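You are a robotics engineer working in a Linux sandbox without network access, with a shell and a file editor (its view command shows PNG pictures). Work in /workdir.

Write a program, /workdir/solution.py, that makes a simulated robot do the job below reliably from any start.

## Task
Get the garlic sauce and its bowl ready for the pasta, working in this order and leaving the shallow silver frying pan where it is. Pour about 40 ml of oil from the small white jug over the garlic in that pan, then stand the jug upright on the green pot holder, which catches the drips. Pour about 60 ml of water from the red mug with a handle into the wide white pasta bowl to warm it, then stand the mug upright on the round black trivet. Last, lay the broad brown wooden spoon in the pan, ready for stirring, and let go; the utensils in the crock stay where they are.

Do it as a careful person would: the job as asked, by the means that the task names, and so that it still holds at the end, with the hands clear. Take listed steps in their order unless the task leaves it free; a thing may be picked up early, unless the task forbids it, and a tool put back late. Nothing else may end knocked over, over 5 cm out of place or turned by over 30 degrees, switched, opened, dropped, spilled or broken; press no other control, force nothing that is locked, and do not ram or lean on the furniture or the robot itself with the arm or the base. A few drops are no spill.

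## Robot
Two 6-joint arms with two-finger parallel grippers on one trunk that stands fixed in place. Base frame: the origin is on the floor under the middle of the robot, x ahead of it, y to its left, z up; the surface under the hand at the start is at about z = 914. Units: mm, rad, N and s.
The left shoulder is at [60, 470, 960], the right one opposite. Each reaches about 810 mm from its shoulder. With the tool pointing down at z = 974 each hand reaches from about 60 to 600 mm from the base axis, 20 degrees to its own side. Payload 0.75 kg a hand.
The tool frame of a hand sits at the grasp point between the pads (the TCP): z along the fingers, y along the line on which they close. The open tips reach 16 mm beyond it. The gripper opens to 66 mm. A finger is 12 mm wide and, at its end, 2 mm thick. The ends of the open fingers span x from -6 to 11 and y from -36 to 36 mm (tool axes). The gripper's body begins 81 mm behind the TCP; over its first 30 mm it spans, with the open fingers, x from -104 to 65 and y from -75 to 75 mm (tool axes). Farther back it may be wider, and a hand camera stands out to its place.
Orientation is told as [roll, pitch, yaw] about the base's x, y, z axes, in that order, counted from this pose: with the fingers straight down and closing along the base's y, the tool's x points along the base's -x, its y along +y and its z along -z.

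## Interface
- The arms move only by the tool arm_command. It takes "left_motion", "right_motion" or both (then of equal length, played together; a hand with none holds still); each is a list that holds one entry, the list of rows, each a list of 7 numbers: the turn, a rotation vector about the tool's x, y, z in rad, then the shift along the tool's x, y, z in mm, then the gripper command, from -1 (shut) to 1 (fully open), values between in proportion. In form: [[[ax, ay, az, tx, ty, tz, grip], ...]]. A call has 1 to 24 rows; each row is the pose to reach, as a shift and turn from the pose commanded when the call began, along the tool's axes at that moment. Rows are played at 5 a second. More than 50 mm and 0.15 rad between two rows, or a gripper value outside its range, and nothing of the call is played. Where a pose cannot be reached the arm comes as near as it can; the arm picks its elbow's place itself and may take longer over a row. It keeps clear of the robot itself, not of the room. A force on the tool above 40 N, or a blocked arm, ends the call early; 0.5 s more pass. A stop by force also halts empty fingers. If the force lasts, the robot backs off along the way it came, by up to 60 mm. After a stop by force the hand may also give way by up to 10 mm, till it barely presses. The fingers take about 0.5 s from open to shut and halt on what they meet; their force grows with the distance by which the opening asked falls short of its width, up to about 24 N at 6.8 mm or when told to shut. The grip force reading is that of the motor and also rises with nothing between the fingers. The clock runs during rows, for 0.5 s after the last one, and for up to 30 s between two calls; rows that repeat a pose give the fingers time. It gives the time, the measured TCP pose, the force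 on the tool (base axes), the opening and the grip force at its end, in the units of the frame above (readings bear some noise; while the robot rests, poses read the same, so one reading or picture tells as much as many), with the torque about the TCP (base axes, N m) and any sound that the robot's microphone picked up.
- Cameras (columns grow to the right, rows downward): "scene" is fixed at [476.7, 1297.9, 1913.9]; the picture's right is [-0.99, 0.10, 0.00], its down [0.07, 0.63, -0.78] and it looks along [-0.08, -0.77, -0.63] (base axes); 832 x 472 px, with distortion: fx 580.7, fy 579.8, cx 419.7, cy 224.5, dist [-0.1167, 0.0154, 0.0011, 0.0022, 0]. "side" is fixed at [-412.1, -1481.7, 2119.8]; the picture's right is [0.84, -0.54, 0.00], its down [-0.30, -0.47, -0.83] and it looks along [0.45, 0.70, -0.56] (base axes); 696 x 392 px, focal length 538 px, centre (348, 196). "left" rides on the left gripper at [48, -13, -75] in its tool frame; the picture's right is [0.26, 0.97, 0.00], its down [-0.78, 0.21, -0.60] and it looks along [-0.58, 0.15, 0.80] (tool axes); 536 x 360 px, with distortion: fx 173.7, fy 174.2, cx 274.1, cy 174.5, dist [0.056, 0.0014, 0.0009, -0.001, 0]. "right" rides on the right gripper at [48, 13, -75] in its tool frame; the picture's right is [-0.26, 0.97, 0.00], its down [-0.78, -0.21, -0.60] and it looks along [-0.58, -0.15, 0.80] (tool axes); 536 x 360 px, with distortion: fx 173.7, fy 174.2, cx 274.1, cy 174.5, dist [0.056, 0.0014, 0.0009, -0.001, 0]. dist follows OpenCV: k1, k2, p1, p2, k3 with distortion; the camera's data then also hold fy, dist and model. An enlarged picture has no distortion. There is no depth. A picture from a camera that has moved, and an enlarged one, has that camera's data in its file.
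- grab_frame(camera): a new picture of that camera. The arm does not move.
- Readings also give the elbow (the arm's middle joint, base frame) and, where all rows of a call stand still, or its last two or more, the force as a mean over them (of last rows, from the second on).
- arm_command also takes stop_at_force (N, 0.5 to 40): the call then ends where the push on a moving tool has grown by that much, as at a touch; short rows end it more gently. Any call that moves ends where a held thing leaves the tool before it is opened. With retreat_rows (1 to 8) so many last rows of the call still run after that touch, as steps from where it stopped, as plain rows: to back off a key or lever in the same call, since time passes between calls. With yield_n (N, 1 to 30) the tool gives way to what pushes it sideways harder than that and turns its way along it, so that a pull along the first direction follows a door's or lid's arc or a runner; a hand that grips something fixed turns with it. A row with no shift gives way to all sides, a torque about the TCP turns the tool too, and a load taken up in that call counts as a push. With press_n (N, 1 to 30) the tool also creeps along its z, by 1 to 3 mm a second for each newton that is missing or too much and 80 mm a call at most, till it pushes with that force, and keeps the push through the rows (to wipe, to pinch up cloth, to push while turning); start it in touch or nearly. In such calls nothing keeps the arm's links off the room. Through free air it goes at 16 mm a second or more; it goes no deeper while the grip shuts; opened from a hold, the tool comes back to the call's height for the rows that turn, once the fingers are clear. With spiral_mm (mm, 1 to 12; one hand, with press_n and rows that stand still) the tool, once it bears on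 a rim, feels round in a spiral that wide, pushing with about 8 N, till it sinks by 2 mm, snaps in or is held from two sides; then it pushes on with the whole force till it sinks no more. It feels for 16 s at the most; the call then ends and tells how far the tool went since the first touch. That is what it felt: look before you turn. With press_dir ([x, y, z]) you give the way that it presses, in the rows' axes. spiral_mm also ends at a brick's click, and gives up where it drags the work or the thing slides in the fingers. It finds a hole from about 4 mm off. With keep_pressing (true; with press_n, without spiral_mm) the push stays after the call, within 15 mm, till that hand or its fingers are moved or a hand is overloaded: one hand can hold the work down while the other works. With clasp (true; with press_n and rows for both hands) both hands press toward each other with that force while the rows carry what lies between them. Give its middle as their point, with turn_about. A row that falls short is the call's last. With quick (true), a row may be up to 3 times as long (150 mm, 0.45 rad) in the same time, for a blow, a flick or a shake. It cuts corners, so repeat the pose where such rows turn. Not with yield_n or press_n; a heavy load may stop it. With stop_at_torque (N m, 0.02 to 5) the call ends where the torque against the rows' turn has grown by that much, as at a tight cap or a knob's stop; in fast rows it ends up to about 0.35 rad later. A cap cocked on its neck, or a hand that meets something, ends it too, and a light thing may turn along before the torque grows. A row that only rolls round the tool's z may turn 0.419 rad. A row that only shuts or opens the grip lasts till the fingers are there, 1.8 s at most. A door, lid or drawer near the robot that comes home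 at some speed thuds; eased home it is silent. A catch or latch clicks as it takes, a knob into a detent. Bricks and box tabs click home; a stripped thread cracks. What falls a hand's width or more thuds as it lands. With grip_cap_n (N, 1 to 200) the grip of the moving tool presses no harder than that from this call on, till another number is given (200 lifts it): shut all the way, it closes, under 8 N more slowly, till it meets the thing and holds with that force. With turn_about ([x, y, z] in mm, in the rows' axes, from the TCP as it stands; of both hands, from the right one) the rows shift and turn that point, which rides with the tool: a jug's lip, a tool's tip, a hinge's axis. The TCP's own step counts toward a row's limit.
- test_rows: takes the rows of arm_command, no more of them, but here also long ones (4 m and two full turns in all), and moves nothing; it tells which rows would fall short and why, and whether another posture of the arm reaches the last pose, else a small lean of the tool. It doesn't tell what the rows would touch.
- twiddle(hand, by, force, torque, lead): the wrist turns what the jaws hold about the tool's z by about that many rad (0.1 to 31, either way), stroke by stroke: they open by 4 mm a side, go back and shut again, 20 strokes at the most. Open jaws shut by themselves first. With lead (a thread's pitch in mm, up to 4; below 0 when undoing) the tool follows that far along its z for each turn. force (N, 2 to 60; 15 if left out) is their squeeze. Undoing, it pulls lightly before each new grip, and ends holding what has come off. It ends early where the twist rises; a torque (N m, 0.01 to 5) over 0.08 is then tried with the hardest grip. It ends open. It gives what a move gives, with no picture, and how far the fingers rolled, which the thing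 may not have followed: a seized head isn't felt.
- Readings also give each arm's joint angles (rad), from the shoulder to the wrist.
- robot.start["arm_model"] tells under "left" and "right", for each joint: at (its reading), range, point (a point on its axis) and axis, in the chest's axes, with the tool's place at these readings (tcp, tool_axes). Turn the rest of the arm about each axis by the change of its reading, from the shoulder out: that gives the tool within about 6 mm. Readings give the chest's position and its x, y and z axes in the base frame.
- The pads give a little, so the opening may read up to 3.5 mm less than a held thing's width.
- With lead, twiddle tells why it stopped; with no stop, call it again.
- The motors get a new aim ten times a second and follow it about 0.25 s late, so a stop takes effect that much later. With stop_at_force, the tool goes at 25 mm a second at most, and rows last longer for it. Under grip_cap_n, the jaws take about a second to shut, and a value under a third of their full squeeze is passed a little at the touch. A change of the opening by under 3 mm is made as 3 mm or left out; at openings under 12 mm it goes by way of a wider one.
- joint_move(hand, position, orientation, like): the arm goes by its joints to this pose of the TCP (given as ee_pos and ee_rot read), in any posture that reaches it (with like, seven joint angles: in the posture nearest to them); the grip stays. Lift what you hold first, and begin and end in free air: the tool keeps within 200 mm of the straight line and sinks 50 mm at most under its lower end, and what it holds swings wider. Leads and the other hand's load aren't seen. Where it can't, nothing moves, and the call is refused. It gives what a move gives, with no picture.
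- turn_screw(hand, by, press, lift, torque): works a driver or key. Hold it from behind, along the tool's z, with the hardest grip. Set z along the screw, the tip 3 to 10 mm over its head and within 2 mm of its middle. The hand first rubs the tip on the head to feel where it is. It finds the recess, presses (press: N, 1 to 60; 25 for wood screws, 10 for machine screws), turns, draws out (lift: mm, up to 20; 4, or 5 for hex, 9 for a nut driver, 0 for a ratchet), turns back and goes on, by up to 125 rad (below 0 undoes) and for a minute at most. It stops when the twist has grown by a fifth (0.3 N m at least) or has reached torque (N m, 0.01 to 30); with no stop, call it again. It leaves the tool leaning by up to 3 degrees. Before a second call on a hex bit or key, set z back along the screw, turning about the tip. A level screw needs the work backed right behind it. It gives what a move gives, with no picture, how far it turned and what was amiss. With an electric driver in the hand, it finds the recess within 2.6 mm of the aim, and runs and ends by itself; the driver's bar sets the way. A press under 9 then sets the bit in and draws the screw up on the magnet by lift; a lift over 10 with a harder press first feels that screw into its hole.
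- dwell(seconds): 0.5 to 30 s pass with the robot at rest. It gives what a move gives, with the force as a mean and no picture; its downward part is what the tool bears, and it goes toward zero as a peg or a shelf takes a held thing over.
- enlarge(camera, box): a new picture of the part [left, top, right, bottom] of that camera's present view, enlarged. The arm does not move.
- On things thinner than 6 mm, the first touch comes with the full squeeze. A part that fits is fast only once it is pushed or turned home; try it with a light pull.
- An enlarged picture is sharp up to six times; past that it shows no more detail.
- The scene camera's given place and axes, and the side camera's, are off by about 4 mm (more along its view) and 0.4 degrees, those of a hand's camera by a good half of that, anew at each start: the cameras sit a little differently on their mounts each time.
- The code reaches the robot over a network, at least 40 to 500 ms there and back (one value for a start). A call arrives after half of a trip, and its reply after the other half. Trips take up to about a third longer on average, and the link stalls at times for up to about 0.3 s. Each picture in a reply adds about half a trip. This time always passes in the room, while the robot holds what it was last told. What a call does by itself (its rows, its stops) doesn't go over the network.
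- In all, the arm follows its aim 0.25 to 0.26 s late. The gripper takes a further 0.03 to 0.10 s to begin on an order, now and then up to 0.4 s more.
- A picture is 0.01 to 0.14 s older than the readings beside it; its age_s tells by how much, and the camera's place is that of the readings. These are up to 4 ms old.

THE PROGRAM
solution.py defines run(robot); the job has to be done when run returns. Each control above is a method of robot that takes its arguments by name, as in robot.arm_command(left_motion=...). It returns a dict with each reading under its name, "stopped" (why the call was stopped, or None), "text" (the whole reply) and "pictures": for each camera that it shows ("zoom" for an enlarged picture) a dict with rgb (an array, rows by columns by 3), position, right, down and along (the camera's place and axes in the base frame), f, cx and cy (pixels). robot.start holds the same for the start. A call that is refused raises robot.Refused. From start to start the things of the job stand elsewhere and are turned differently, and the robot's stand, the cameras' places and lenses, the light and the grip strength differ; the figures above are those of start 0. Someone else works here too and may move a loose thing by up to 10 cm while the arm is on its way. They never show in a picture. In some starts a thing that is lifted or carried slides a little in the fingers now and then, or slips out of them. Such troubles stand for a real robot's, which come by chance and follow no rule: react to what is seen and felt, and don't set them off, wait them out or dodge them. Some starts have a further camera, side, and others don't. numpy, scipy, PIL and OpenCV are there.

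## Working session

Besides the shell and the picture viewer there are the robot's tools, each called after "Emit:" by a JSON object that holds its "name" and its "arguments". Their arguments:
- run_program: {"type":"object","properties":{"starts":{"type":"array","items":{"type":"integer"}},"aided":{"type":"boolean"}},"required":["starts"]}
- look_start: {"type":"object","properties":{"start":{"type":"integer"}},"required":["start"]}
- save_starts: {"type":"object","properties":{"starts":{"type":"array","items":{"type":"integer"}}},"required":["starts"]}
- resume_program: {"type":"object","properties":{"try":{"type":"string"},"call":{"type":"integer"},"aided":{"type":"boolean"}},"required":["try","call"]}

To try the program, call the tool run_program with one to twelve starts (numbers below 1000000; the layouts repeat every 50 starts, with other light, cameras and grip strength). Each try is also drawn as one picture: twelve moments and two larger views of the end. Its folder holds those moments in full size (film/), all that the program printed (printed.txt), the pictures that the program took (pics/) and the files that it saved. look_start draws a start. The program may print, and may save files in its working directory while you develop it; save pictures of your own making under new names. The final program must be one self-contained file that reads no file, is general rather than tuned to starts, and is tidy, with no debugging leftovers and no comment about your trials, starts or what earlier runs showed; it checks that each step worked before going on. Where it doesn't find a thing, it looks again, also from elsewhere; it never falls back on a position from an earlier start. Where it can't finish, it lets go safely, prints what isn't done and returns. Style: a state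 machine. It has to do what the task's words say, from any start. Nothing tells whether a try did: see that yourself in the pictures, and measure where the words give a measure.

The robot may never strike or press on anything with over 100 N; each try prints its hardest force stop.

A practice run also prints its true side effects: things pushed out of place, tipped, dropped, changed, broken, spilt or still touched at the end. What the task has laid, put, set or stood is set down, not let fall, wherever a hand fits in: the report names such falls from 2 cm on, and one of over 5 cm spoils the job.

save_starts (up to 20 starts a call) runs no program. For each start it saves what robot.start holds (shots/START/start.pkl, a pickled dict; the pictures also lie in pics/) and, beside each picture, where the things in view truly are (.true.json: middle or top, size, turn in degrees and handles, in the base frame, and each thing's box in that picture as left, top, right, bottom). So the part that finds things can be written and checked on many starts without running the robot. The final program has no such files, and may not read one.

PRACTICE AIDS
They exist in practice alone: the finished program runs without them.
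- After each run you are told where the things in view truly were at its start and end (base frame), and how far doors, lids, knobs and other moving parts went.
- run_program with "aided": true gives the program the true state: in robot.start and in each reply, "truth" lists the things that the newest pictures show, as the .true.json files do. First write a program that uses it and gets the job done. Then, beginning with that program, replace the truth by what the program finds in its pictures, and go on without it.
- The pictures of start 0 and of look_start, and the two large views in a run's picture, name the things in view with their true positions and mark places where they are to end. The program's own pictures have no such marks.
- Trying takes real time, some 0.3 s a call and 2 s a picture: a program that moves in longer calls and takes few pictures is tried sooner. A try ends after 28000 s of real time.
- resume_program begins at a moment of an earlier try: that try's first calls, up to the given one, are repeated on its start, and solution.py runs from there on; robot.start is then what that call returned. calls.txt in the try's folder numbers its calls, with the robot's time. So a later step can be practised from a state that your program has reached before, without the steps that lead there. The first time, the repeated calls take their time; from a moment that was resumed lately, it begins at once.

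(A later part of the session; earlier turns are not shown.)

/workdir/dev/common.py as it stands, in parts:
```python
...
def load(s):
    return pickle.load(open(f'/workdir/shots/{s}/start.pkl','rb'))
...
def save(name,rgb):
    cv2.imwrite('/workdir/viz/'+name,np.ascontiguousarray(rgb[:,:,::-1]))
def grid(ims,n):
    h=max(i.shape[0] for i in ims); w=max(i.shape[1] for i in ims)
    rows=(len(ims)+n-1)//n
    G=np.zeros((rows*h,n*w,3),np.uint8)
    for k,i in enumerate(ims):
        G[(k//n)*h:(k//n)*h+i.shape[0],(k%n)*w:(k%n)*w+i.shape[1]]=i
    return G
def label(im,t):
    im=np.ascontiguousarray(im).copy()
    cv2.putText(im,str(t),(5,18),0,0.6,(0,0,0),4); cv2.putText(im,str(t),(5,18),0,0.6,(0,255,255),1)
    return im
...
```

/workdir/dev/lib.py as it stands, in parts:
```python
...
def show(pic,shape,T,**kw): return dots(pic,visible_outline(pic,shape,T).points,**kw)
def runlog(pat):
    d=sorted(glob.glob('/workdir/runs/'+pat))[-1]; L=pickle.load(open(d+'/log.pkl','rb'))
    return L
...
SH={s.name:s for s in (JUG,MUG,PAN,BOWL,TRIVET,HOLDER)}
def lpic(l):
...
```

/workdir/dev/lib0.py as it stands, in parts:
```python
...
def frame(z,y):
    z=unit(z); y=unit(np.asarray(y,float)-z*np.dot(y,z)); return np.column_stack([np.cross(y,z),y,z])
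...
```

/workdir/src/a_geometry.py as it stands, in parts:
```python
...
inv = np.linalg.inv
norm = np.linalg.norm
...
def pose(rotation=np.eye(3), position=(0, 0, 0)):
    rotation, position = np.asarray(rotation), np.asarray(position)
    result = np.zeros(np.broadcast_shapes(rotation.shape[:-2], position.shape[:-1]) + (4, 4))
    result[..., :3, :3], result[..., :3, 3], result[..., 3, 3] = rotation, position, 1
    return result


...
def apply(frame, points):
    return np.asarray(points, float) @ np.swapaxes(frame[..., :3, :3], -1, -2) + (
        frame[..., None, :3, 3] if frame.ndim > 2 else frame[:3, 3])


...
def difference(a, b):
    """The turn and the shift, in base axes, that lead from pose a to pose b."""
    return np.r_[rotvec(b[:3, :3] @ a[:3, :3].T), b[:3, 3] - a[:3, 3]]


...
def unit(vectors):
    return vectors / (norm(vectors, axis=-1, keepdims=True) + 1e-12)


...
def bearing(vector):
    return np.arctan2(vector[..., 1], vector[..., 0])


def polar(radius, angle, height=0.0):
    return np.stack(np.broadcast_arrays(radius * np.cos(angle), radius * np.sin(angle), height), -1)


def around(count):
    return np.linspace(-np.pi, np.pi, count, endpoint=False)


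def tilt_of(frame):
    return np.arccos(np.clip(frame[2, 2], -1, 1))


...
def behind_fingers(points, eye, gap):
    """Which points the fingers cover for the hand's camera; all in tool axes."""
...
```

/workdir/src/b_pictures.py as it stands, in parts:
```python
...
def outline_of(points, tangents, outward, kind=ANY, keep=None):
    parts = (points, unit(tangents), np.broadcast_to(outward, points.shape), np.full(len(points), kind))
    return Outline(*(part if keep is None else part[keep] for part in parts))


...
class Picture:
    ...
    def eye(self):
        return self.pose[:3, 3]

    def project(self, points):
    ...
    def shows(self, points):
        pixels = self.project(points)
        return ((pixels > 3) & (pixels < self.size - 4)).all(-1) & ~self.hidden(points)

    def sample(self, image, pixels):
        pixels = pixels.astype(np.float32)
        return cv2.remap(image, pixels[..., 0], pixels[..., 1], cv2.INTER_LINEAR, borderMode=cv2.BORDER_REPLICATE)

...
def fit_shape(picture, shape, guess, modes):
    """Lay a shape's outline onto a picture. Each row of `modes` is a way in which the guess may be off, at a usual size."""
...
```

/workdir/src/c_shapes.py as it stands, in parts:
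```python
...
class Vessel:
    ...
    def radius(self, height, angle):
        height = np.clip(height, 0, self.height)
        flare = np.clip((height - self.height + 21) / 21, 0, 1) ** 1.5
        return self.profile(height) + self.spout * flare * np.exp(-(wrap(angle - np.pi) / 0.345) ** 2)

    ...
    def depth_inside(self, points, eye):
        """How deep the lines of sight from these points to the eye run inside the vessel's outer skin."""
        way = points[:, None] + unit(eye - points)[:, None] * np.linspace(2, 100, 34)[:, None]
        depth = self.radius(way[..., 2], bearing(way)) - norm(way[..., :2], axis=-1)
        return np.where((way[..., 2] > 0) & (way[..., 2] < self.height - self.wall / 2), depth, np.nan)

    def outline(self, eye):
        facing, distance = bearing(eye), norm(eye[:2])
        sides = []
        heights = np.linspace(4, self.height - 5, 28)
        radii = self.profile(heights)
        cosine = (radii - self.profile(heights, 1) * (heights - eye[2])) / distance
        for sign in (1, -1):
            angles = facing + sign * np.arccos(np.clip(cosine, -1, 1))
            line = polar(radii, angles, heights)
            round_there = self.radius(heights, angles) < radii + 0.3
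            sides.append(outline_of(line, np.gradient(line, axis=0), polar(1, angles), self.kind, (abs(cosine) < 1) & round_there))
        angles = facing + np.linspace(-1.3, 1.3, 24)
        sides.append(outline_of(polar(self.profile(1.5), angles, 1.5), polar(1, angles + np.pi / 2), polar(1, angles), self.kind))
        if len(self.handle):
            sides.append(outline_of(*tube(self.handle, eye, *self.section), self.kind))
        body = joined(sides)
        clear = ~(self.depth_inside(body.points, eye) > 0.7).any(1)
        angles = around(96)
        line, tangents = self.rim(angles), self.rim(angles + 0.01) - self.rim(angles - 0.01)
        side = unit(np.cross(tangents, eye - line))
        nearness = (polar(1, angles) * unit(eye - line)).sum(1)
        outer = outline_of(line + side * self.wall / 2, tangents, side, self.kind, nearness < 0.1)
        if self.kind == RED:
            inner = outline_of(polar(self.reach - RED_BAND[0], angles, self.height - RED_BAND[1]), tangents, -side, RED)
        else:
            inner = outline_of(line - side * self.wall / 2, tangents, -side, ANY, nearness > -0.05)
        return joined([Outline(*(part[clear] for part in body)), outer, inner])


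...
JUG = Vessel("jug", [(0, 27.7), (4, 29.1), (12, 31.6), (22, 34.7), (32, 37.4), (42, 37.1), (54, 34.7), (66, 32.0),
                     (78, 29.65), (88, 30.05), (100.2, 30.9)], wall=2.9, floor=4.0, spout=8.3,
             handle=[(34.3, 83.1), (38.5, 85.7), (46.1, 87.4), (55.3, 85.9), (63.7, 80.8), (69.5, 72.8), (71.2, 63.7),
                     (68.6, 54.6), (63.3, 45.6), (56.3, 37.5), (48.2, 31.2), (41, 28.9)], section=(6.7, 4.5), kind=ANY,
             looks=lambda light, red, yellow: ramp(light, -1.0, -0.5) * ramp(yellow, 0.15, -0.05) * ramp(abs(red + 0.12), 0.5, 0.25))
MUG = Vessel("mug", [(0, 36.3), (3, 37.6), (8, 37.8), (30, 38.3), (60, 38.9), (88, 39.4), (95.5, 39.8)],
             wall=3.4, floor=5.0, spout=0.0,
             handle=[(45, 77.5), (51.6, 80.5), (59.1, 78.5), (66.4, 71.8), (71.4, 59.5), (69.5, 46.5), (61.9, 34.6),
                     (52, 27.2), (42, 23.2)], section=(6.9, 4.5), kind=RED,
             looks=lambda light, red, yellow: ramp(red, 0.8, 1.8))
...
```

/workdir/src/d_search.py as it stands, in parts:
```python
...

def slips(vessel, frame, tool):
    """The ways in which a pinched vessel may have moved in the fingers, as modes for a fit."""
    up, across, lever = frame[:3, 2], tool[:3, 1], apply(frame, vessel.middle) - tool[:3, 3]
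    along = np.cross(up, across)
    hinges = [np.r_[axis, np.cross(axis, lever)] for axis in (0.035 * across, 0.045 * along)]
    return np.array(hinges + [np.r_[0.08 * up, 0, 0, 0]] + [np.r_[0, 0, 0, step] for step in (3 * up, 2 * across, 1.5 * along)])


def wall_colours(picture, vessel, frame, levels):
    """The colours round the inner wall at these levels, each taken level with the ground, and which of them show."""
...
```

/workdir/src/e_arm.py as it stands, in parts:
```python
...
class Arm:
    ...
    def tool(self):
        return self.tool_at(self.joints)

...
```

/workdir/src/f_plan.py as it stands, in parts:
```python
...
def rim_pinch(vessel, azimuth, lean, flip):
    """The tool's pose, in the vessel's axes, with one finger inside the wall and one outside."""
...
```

View /workdir/viz/a.png

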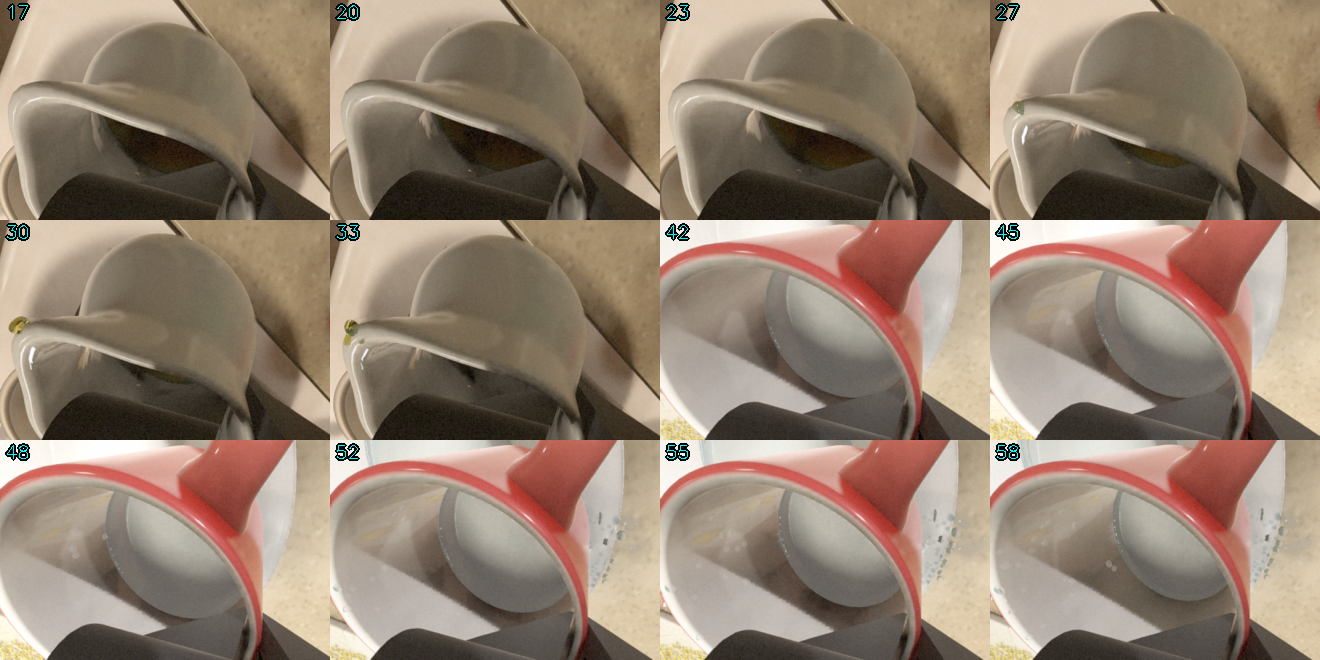

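View /workdir/viz/b.png

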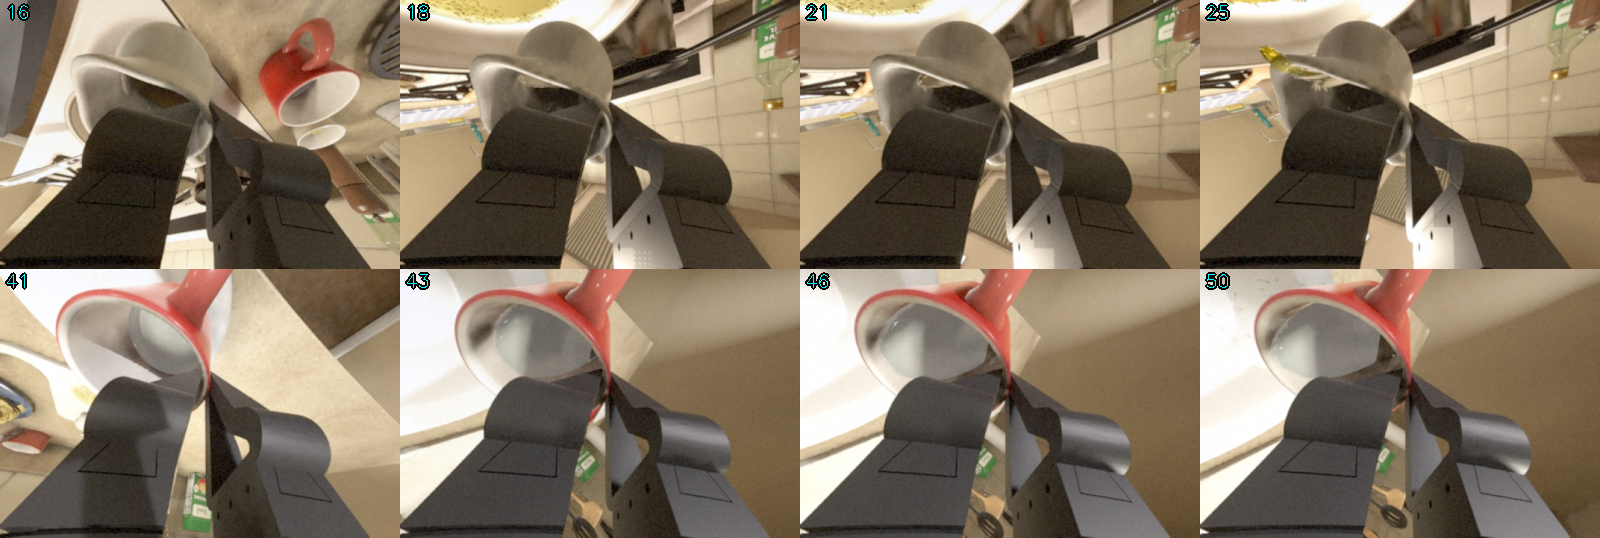

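```bash
cd /workdir; export OMP_NUM_THREADS=1; python3 - <<'E'
import re
p='src/c_shapes.py'; s=open(p).read()
s=s.replace("heights = np.linspace(4, self.height - 5, 28)","heights = np.linspace(4, self.height - 5, 400)")
s=s.replace("""            round_there = self.radius(heights, angles) < radii + 0.3
            sides.append(outline_of(line, np.gradient(line, axis=0), polar(1, angles), self.kind, (abs(cosine) < 1) & round_there))
""","""            tangents, round_there = np.gradient(line, axis=0), self.radius(heights, angles) < radii + 0.3
            spaced = np.diff(np.cumsum(norm(tangents, axis=1)) // 3.3, prepend=-1) > 0
            sides.append(outline_of(line, tangents, polar(1, angles), self.kind, (abs(cosine) < 1) & round_there & spaced))
""")
open(p,'w').write(s)
E
cat > dev/t17.py <<'E'
from lib import *
def slips2(vessel, frame, tool, size=1.0):
    up, across, lever = frame[:3, 2], tool[:3, 1], apply(frame, vessel.middle) - apply(tool, 7*Z)
    along = np.cross(up, across)
    hinges = [np.r_[axis, np.cross(axis, lever)] for axis in (0.04 * across, 0.045 * along, 0.12*up)]
    return size*np.array(hinges + [np.r_[0.08 * up, 0, 0, 0]] + [np.r_[0, 0, 0, step] for step in (3 * up, 1.5 * across, 1.5 * along)])
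ims=[]
for d in sorted(glob.glob('/workdir/runs/01[4-9]*')+glob.glob('/workdir/runs/021*')):
    try: L=pickle.load(open(d+'/log.pkl','rb')); M=pickle.load(open(d+'/moves.pkl','rb'))
    except Exception as e: continue
    cur=None; last=None
    for i,l in enumerate(L):
        if l.get('note')!='in hand': continue
        m=[m for m in M if m['npic']<=i][-1]; ld=m['load']['left']
        if ld is None: continue
        v=SH[ld[0]]; p=lpic(l); first=last!=v; last=v
        if first: cur=ld[1]
        T={t['name']:t for t in l['truth'] or []}; t=T.get('milk jug' if v is JUG else 'mug')
        g=p.tool@cur
        f=fit_shape(p,v,g,slips2(v,g,p.tool))
        if first: f=fit_shape(p,v,f.pose,slips2(v,f.pose,p.tool,.5))
        cur=inv(p.tool)@f.pose
        if first or (t and t.get('tilt',0)>20): print(d[-12:],i,v.name,'sup %.2f'%f.support,difference(np.eye(4),inv(g)@f.pose)[:3]*57,'tilt %.1f old %.1f'%(np.degrees(tilt_of(f.pose)),np.degrees(tilt_of(l['frame']))),t and t.get('tilt'),'yaw %.0f'%np.degrees(bearing(f.pose[:3,0])),t and t.get('yaw'))
        if first: ims.append(label(show(p,v,f.pose)[:260,:400],d[-12:]+' %d'%i))
save('a.png',grid(ims,4))
E
python3 dev/t17.py
```

```text
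s/014_start1 15 jug sup 0.38 [ 1.91 -0.13  7.32] tilt 3.9 old 2.9 None yaw 2 None
/014_start14 15 jug sup 0.52 [ 3.11 -3.49  3.11] tilt 3.7 old 4.1 None yaw -87 None
s/014_start9 16 jug sup 0.50 [ 1.97 -1.81 -0.89] tilt 2.9 old 2.3 None yaw -22 None
/015_start14 15 jug sup 0.47 [ 0.18 -2.74  2.34] tilt 1.3 old 3.3 2 yaw -87 -70.0
/015_start14 16 jug sup 0.38 [ 0.97 -2.02  1.96] tilt 45.6 old 41.6 48 yaw -82 -58.0
/015_start14 18 jug sup 0.47 [-0.81 -1.08  0.35] tilt 48.0 old 42.5 48 yaw -77 -57.0
/015_start14 20 jug sup 0.50 [-0.21 -0.55 -0.88] tilt 49.1 old 43.1 49 yaw -77 -57.0
/015_start14 31 jug sup 0.17 [-0.19 -0.1  -3.44] tilt 30.5 old 42.9 40 yaw -119 -62.0
/015_start14 33 jug sup 0.18 [ 0.44  0.69 -2.52] tilt 29.0 old 42.2 40 yaw -119 -62.0
/015_start14 35 jug sup 0.20 [-0.72  0.38 -0.51] tilt 28.7 old 42.1 40 yaw -118 -62.0
/015_start14 48 jug sup 0.06 [-2.18  1.99  6.95] tilt 49.0 old 41.6 46 yaw -77 -36.0
/015_start14 50 jug sup 0.17 [-0.08 -0.89  0.5 ] tilt 49.1 old 42.1 46 yaw -71 -36.0
/015_start14 52 jug sup 0.22 [2.88 1.04 4.66] tilt 46.7 old 44.4 46 yaw -64 -36.0
/015_start15 15 jug sup 0.37 [-0.85  0.45 -1.06] tilt 3.3 old 2.9 8 yaw -173 171.0
/015_start15 16 jug sup 0.17 [0.4  0.04 1.28] tilt 43.7 old 42.4 54 yaw -174 157.0
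/015_start15 18 jug sup 0.24 [ 0.31  0.04 -4.23] tilt 43.6 old 42.5 54 yaw -179 157.0
/015_start15 20 jug sup 0.24 [-0.39  0.19 -6.12] tilt 44.2 old 42.8 55 yaw 177 152.0
/015_start15 33 jug sup 0.00 [ 0. -0.  0.] tilt 68.5 old 45.2 49 yaw -41 146.0
/015_start15 35 jug sup 0.00 [-0.  0. -0.] tilt 68.9 old 45.7 50 yaw -41 146.0
/015_start15 37 jug sup 0.00 [-0.  0. -0.] tilt 68.7 old 45.5 49 yaw -41 143.0
/015_start22 15 jug sup 0.42 [-0.31 -1.23  1.11] tilt 2.9 old 3.2 7 yaw -94 -78.0
/015_start22 16 jug sup 0.35 [-0.3  -0.37  0.91] tilt 44.6 old 43.4 46 yaw -91 -70.0
/015_start22 18 jug sup 0.37 [ 0.19  0.19 -0.1 ] tilt 45.0 old 43.7 47 yaw -92 -69.0
/015_start22 20 jug sup 0.39 [-0.15 -0.56  0.5 ] tilt 46.2 old 44.5 47 yaw -91 -69.0
/015_start22 30 jug sup 0.30 [-3.01 -0.55  2.56] tilt 25.8 old 42.8 42 yaw -116 -95.0
/015_start22 32 jug sup 0.30 [ 0.19 -0.01 -0.09] tilt 24.9 old 40.7 41 yaw -115 -93.0
/015_start22 34 jug sup 0.30 [-0.17  0.57  1.71] tilt 23.8 old 39.6 40 yaw -115 -92.0
/015_start22 44 jug sup 0.04 [ 1.95 -0.63  5.31] tilt 40.2 old 45.2 41 yaw 88 -106.0
/015_start22 46 jug sup 0.12 [ 1.35 -0.84 -6.05] tilt 38.8 old 45.4 40 yaw 89 -107.0
/015_start22 48 jug sup 0.11 [ 0.88 -0.12 -6.27] tilt 39.6 old 45.2 40 yaw 92 -107.0
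s/015_start8 15 jug sup 0.33 [-1.48 -1.16  7.06] tilt 2.5 old 4.1 3 yaw 7 10.0
s/015_start8 16 jug sup 0.40 [-0.82  0.23  3.09] tilt 43.5 old 42.4 43 yaw 12 11.0
s/015_start8 18 jug sup 0.38 [-0.04 -0.1   0.43] tilt 42.9 old 40.9 44 yaw 11 10.0
s/015_start8 20 jug sup 0.43 [0.59 0.28 3.  ] tilt 42.4 old 40.9 43 yaw 16 15.0
s/015_start8 30 jug sup 0.08 [-2.09  0.19  9.07] tilt 20.7 old 45.7 45 yaw 7 -16.0
s/015_start8 32 jug sup 0.06 [-1.02 -0.09 -0.78] tilt 21.5 old 46.2 45 yaw 11 -16.0
s/015_start8 34 jug sup 0.23 [-6.73  0.7  13.77] tilt 22.8 old 47.7 45 yaw 29 -16.0
s/015_start8 45 jug sup 0.16 [-1.07 -1.27  8.99] tilt 53.5 old 45.6 50 yaw 36 -15.0
s/015_start8 47 jug sup 0.10 [-2.73  2.07 -3.37] tilt 53.3 old 47.3 49 yaw 18 -15.0
s/015_start8 49 jug sup 0.16 [-1.5   1.14  2.56] tilt 53.8 old 48.5 49 yaw 17 -14.0
s/017_start9 15 jug sup 0.41 [-5.58  0.61  4.47] tilt 5.3 old 1.4 6 yaw -17 -18.0
s/021_start1 14 jug sup 0.44 [-5.32  3.29  5.26] tilt 6.5 old 2.3 6 yaw -1 -1.0
s/021_start1 18 jug sup 0.40 [0.1  0.11 0.12] tilt 56.2 old 53.7 56 yaw -18 -18.0
s/021_start1 21 jug sup 0.38 [-0.08  0.06 -1.31] tilt 62.3 old 60.9 62 yaw -23 -19.0
s/021_start1 25 jug sup 0.37 [ 0.03 -0.21 -1.29] tilt 68.5 old 68.0 68 yaw -24 -18.0
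s/021_start1 28 jug sup 0.42 [0.88 2.02 3.47] tilt 72.3 old 71.9 72 yaw -27 -29.0
s/021_start1 31 jug sup 0.40 [-0.55 -0.17 -0.22] tilt 77.5 old 77.7 77 yaw -34 -28.0
s/021_start1 39 mug sup 0.44 [-4.33 -1.96  3.88] tilt 5.3 old 5.4 3 yaw 160 159.0
s/021_start1 43 mug sup 0.46 [ 0.67  0.42 -0.44] tilt 53.4 old 53.4 54 yaw -176 -176.0
s/021_start1 46 mug sup 0.46 [ 0.27  0.33 -0.52] tilt 59.8 old 59.8 60 yaw -174 -174.0
s/021_start1 50 mug sup 0.46 [ 0.37  0.29 -0.54] tilt 65.6 old 65.5 66 yaw -172 -172.0
s/021_start1 53 mug sup 0.46 [ 0.82  0.55 -0.8 ] tilt 71.1 old 71.1 71 yaw -170 -170.0
s/021_start1 56 mug sup 0.45 [ 0.28  0.05 -0.56] tilt 76.8 old 76.8 77 yaw -168 -168.0
/021_start12 14 jug sup 0.39 [  4.75   2.38 -15.05] tilt 5.3 old 0.9 7 yaw 148 150.0
/021_start15 14 jug sup 0.44 [-5.7   2.02  8.1 ] tilt 5.8 old 1.5 6 yaw -165 -166.0
/021_start22 14 jug sup 0.35 [-3.42 -0.62  0.38] tilt 3.3 old 1.2 7 yaw -95 -94.0
s/021_start3 14 jug sup 0.41 [-3.72  0.31 -2.44] tilt 3.4 old 3.4 4 yaw -167 -169.0
```

View /workdir/viz/a.png

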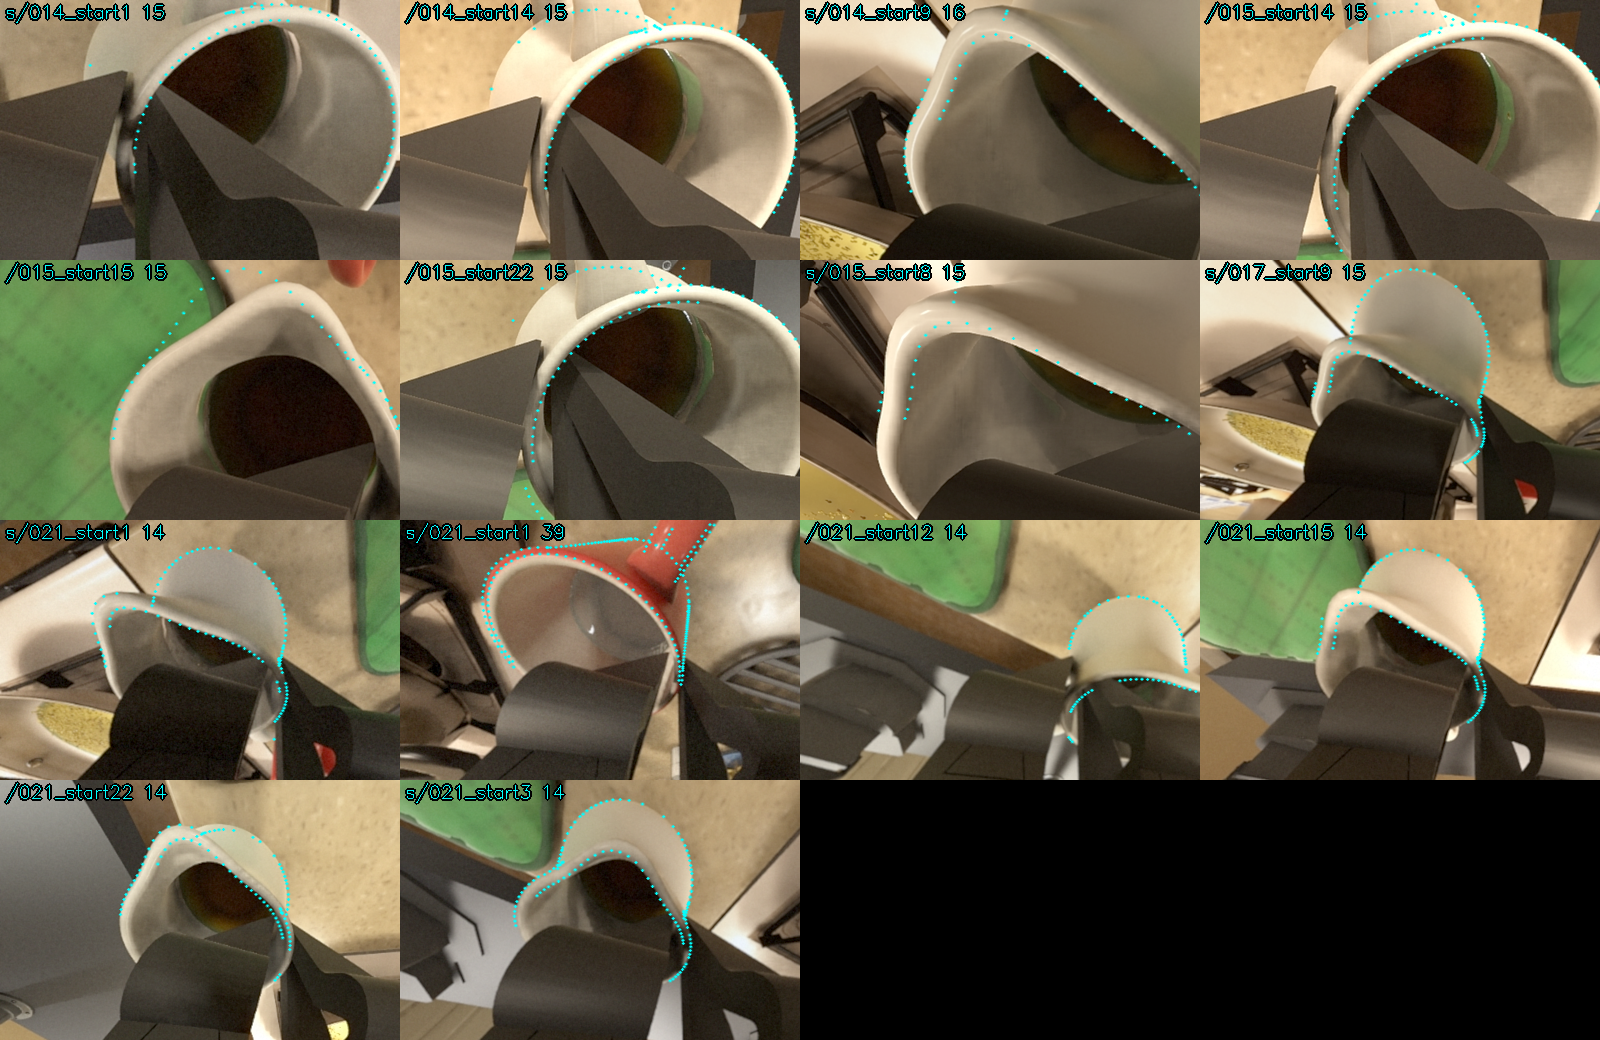

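```bash
cd /workdir; export OMP_NUM_THREADS=1; python3 - <<'E'
p='src/d_search.py'; s=open(p).read()
a=s.index("def slips(")
s=s[:a]+'''def slips(vessel, frame, tool):
    """The ways in which a pinched vessel may have moved in the fingers, as modes for a fit."""
    up, across, lever = frame[:3, 2], tool[:3, 1], apply(frame, vessel.middle) - apply(tool, 7 * Z)
    along = np.cross(up, across)
    hinges = [np.r_[axis, np.cross(axis, lever)] for axis in (0.04 * across, 0.045 * along, 0.12 * up)]
    return np.array(hinges + [np.r_[0.08 * up, 0, 0, 0]] + [np.r_[0, 0, 0, step] for step in (3 * up, 1.5 * across, 1.5 * along)])


'''
open(p,'w').write(s)
E
cat > dev/t18.py <<'E'
from lib import *
eye=np.array([48,-13,-75.])
def wallpts(v,angles,heights):
    a,h=np.meshgrid(angles,heights); return polar(v.radius(h,a)-v.wall,a,h)
def vis(v,g,P):
    e=apply(g,eye); P=P.reshape(-1,3)
    n=-unit(P*[1,1,0]); facing=(n*unit(e-P)).sum(1)
    return ~(v.depth_inside(P,e)[:,2:]<v.wall+1).any(1)&~behind_fingers(apply(inv(g),P),eye,5)&(facing>.12),facing
for v in (JUG,MUG):
  print(v.name)
  for flip in (0,1):
    for lean in np.arange(-v.most_lean,v.most_lean+.01,.15):
        row=[]
        for az in (np.radians([-105,-90,-75,-60,-45,-30,30,45,60,75,90,105]) if v is JUG else np.pi/2+np.array([-.8,-.4,0,.4,.8])):
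            g=rim_pinch(v,az if v is JUG else np.pi/2,lean,flip); lip=np.pi if v is JUG else az+np.pi
            P=wallpts(v,lip+np.linspace(-.7,.7,9),v.height-np.array([12,20,28,36]))
            m,f=vis(v,g,P); row.append('%2d/%2d'%(m.sum(),100*f[m].mean() if m.any() else 0))
        print(flip,'%5.2f'%lean,*row,' camz %.0f'%(apply(g,eye)[2]-v.height))
E
python3 dev/t18.py
```

```text
jug
0 -0.45  7/22 11/27 18/32 21/36 22/35 18/39  0/ 0  0/ 0  0/ 0  0/ 0  0/ 0  0/ 0  camz 77
0 -0.30  2/18  7/22 12/29 18/35 16/35 18/34  0/ 0  0/ 0  0/ 0  0/ 0  0/ 0  0/ 0  camz 72
0 -0.15  0/ 0  3/18  7/27 14/34 13/34 14/37  1/48  0/ 0  0/ 0  0/ 0  0/ 0  1/16  camz 65
0 -0.00  0/ 0  1/14  4/24 10/30 10/36 11/38  2/49  0/ 0  0/ 0  0/ 0  0/ 0  1/23  camz 56
0  0.15  0/ 0  1/13  4/23 10/33 14/43 15/49 10/57  5/63  1/67  0/ 0  0/ 0  0/ 0  camz 51
0  0.30  0/ 0  0/ 0  2/24  5/32  8/45 12/53 12/61  6/65  3/71  0/ 0  0/ 0  0/ 0  camz 44
0  0.45  0/ 0  0/ 0  1/20  3/26  4/47  7/57 10/66  8/73  5/77  3/80  0/ 0  0/ 0  camz 35
1 -0.45  1/80  5/79  8/74 13/72 14/66 18/64  6/40  4/27  2/17  0/ 0  0/ 0  0/ 0  camz 35
1 -0.30  0/ 0  1/71  5/69  8/63 14/59 16/52  9/40  7/27  2/21  0/ 0  0/ 0  0/ 0  camz 44
1 -0.15  0/ 0  0/ 0  1/61  5/58  9/51 15/46 14/35  9/29  4/19  0/ 0  0/ 0  0/ 0  camz 51
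1 -0.00  0/ 0  0/ 0  0/ 0  3/52  6/47 13/44 16/35 11/31  6/23  2/16  0/ 0  0/ 0  camz 56
1  0.15  0/ 0  0/ 0  0/ 0  0/ 0  1/40  4/35 11/27  9/25  7/21  2/17  0/ 0  0/ 0  camz 65
1  0.30  0/ 0  0/ 0  0/ 0  0/ 0  0/ 0  4/35 14/27 13/25 11/23  6/18  2/15  0/ 0  camz 72
1  0.45  0/ 0  0/ 0  0/ 0  0/ 0  0/ 0  3/36 18/28 20/25 18/25 15/21 10/18  8/15  camz 77
mug
0 -0.90  0/ 0  0/ 0  3/67 11/62 17/57  camz 77
0 -0.75  0/ 0  1/67  9/62 17/57 27/52  camz 80
0 -0.60  0/ 0  3/62 13/58 22/54 30/47  camz 80
0 -0.45  0/ 0  4/59 16/56 24/50 32/42  camz 77
0 -0.30  0/ 0  7/59 16/53 24/45 31/42  camz 72
0 -0.15  0/ 0  7/58 17/51 26/42 26/41  camz 65
0  0.00  4/69 13/64 22/56 30/50 26/44  camz 56
0  0.15  6/71 14/64 24/55 26/52 20/47  camz 51
0  0.30  9/75 18/66 23/58 22/57 14/50  camz 44
0  0.45 11/77 18/72 21/65 17/64  9/52  camz 35
0  0.60 13/83 16/79 15/73 11/69  4/56  camz 25
0  0.75  4/86  6/82  6/80  3/76  1/65  camz 14
0  0.90  0/ 0  0/ 0  0/ 0  0/ 0  0/ 0  camz 2
1 -0.90  0/ 0  0/ 0  0/ 0  0/ 0  0/ 0  camz 2
1 -0.75  1/50  3/64  7/77  9/81 10/84  camz 14
1 -0.60  3/46  9/57 16/67 22/73 22/78  camz 25
1 -0.45  6/42 13/54 22/58 24/64 18/72  camz 35
1 -0.30 12/38 20/47 24/52 23/57 14/66  camz 44
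1 -0.15 17/36 24/43 26/45 19/54 11/62  camz 51
1  0.00 19/33 22/37 21/38 12/47  2/56  camz 56
1  0.15 24/32 25/35 20/39 12/47  1/50  camz 65
1  0.30 32/31 28/35 19/41 10/47  1/57  camz 72
1  0.45 36/35 27/40 16/43  9/48  1/55  camz 77
1  0.60 33/41 25/44 16/46  6/49  0/ 0  camz 80
1  0.75 31/46 21/48 12/49  4/52  0/ 0  camz 80
1  0.90 25/51 16/53  8/54  0/ 0  0/ 0  camz 77
```

```bash
cd /workdir; export OMP_NUM_THREADS=1; cat > dev/lev.py <<'E'
from lib import *
def unwrap(p,v,frame,mid=0.):
    h,a=np.meshgrid(np.arange(v.floor,v.height-1,.5),mid+around(120),indexing='ij')
    P=polar(v.radius(h,a)-v.wall,a,h); e=apply(inv(frame),p.eye)
    c=P[::4].reshape(-1,3); facing=(-unit(c*[1,1,0])*unit(e-c)).sum(1)
    s=~(v.depth_inside(c,e)[:,2:]<v.wall+1).any(1)&p.shows(apply(frame,c))&(facing>.05)
    s=np.repeat(s.reshape(-1,120),4,0)[:len(P)]
    px=p.project(apply(frame,P))
    return P,p.sample(p.colour,px),s,p.sample(p.rgb,px)
def panel(p,v,frame,mid=0):
    P,C,s,rgb=unwrap(p,v,frame,mid)
    im=(255*(rgb/255.)**.6); ch=[np.clip(128+k*(C[...,i]-np.median(C[...,i][s])),0,255)[...,None].repeat(3,2) for i,k in ((1,250),(2,250))]
    out=np.hstack([x*np.where(s,1,.3)[...,None] for x in [im]+ch])[::-1].astype(np.uint8)
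    return np.ascontiguousarray(out)
E
cat > dev/t19.py <<'E'
from lev import *
L=runlog('021_start1'); ims=[]
for i in (17,27,18,21,42,55,43,46):
    l=L[i]; p=lpic(l); v=SH[l['shape']]; f=l['frame']
    f=fit_shape(p,v,f,slips(v,f,p.tool)).pose
    mid=np.pi if v is JUG else bearing(apply(inv(f),p.tool[:3,3]))+np.pi
    ims.append(cv2.resize(label(panel(p,v,f,mid),i),None,fx=2,fy=1.5))
save('a.png',grid(ims,2))
E
python3 dev/t19.py
```

```text
(no output)
```

View /workdir/viz/a.png

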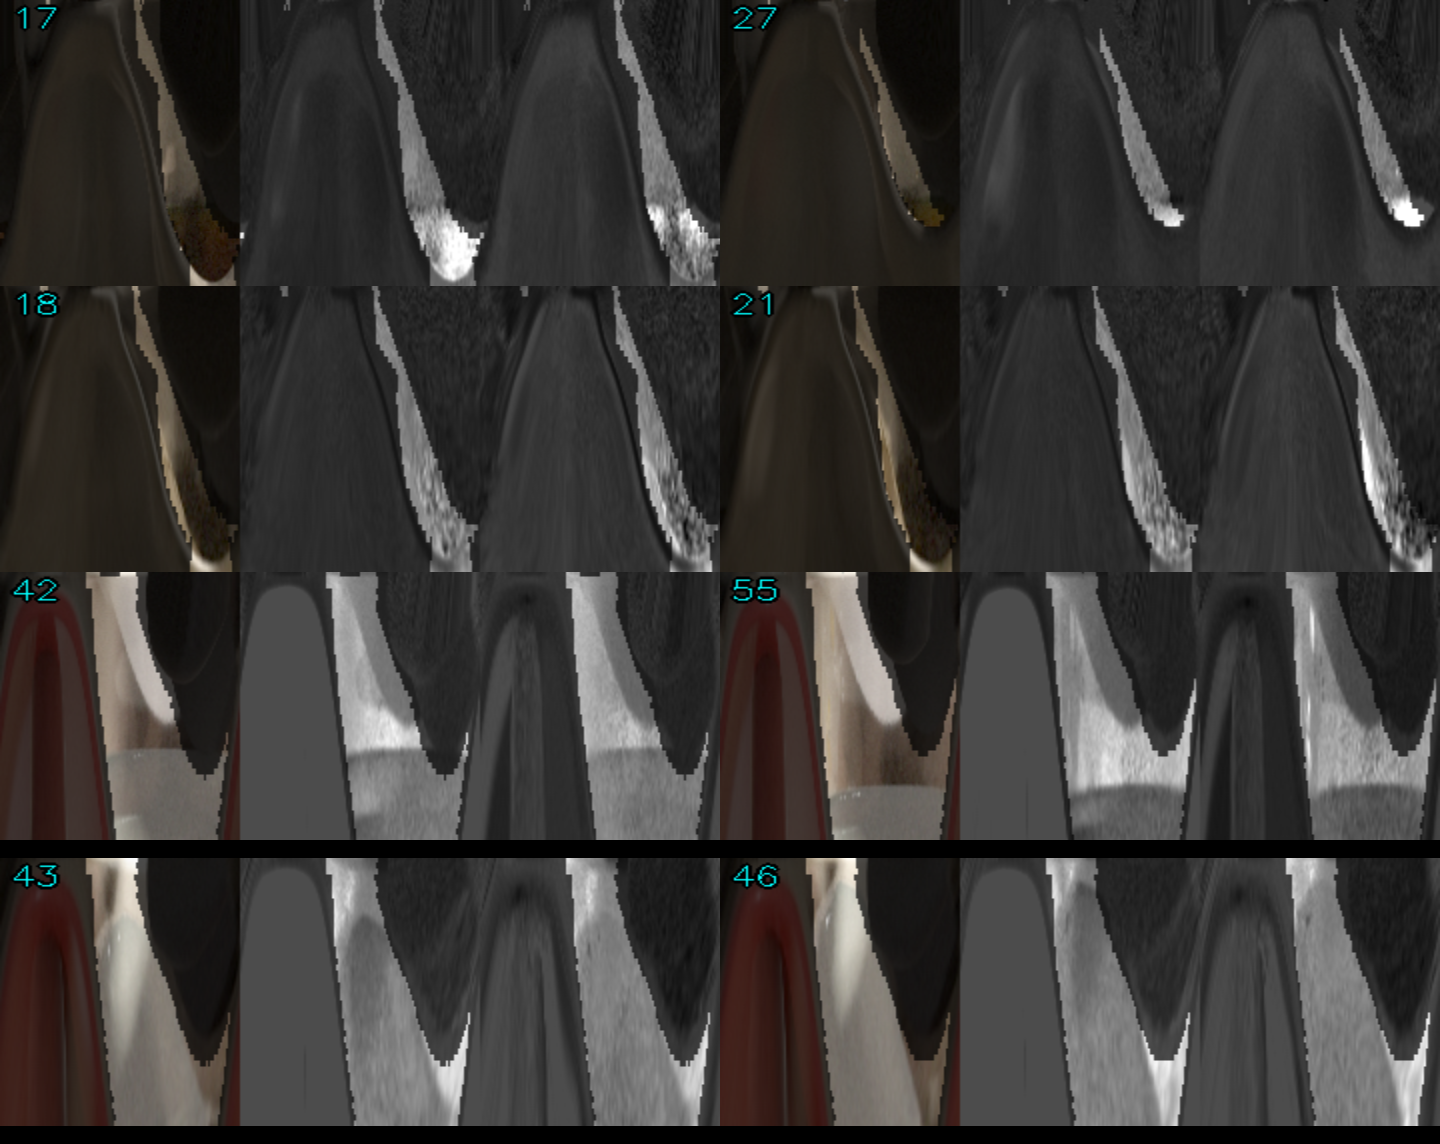

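```bash
cd /workdir; cat dev/t6.py; cat dev/chk.py | head -30
```

```text
from lib import *
L=runlog('010_start52'); arms=[fake_arm(L,s) for s in ('left','right')]
for a in arms: a.errors[:]=0
for s in [int(x) for x in sys.argv[1:]]:
    P=tplaces(truth(s)); x,y=P[PAN][:2,3]
    rests=[[x+dx,y+dy,914,0] for dx in (-135,-80,-20,40) for dy in (200,260)]
    for v,tg,goal in ((JUG,PAN,HOLDER),(MUG,BOWL,TRIVET)):
        B=[b for sh,T in P.items() if sh is not v for b in blocks_of(sh,T)]+list(BACKGROUND+[x,y,x,y,0,0]); pls=[Planner(a,B,1) for a in arms]
        c=P[goal][:3,3]; spots=np.array([[*(c+d*pls[0].homeward(c)+goal.top*Z),d/15] for d in (0,18,35)]); pouring=(tg,P[tg],(0.7,1.35))
        for leg in range(4):
            t=time.time()
            cost,p=next_leg(pls[:1],v,P[v],spots,[],pouring)
            if cost>9: cost,p=next_leg(pls,v,P[v],spots,rests,pouring)
            if p is None: print(s,v.name,'none %.1fs'%(time.time()-t)); P[v]=pose(position=c); break
            G=p.grasp; txt='%2d %s %5s cost %.1f az %4.0f lean %.2f view %2d'%(s,v.name,p.planner.arm.side,cost,np.degrees(bearing(G[:3,3])),np.arccos(-G[2,2]),level_in_view(v,G,p.planner.arm.mount[:3,3]))
            if p.pour: txt+=' lip %4.0f head %4.0f aside %2.0f rise %.0f pull %3.0f'%(np.degrees(wrap(p.pour.lip-bearing(G[:3,3]))),np.degrees(p.pour.heading),norm((p.pour.spot+polar(10,p.pour.heading)-P[tg][:3,3])[:2]),p.pour.rise,norm(p.pour.pull)); pouring=None
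            off=norm((p.place[:3,3]-c)[:2]); print(txt,'off %.0f  %.1fs'%(off,time.time()-t),flush=True); P[v]=p.place
            if off<40 and not pouring: break
import symtable,builtins,sys,ast
src=open(sys.argv[1]).read(); top=symtable.symtable(src,'s','exec')
names={s.get_name() for s in top.get_symbols() if s.is_assigned() or s.is_imported() or s.is_namespace()}|set(dir(builtins))
used=set()
def walk(t):
    for s in t.get_symbols():
        if s.is_referenced() and (s.is_global() or t is top):
            used.add(s.get_name())
            if s.get_name() not in names: print('undefined',s.get_name(),'in',t.get_name())
    for c in t.get_children(): walk(c)
walk(top)
if 'run' not in names: print('no run')
if len(sys.argv)>2:
    print('unused',names-set(dir(builtins))-used)
    tree=ast.parse(src); attrs={n.attr for n in ast.walk(tree) if isinstance(n,ast.Attribute) and isinstance(n.ctx,ast.Load)}
    print('unused methods',{f.name for c in tree.body if isinstance(c,ast.ClassDef) for f in c.body if isinstance(f,ast.FunctionDef)}-attrs)
    print('unused attrs',{n.attr for n in ast.walk(tree) if isinstance(n,ast.Attribute) and isinstance(n.ctx,ast.Store)}-attrs)
```

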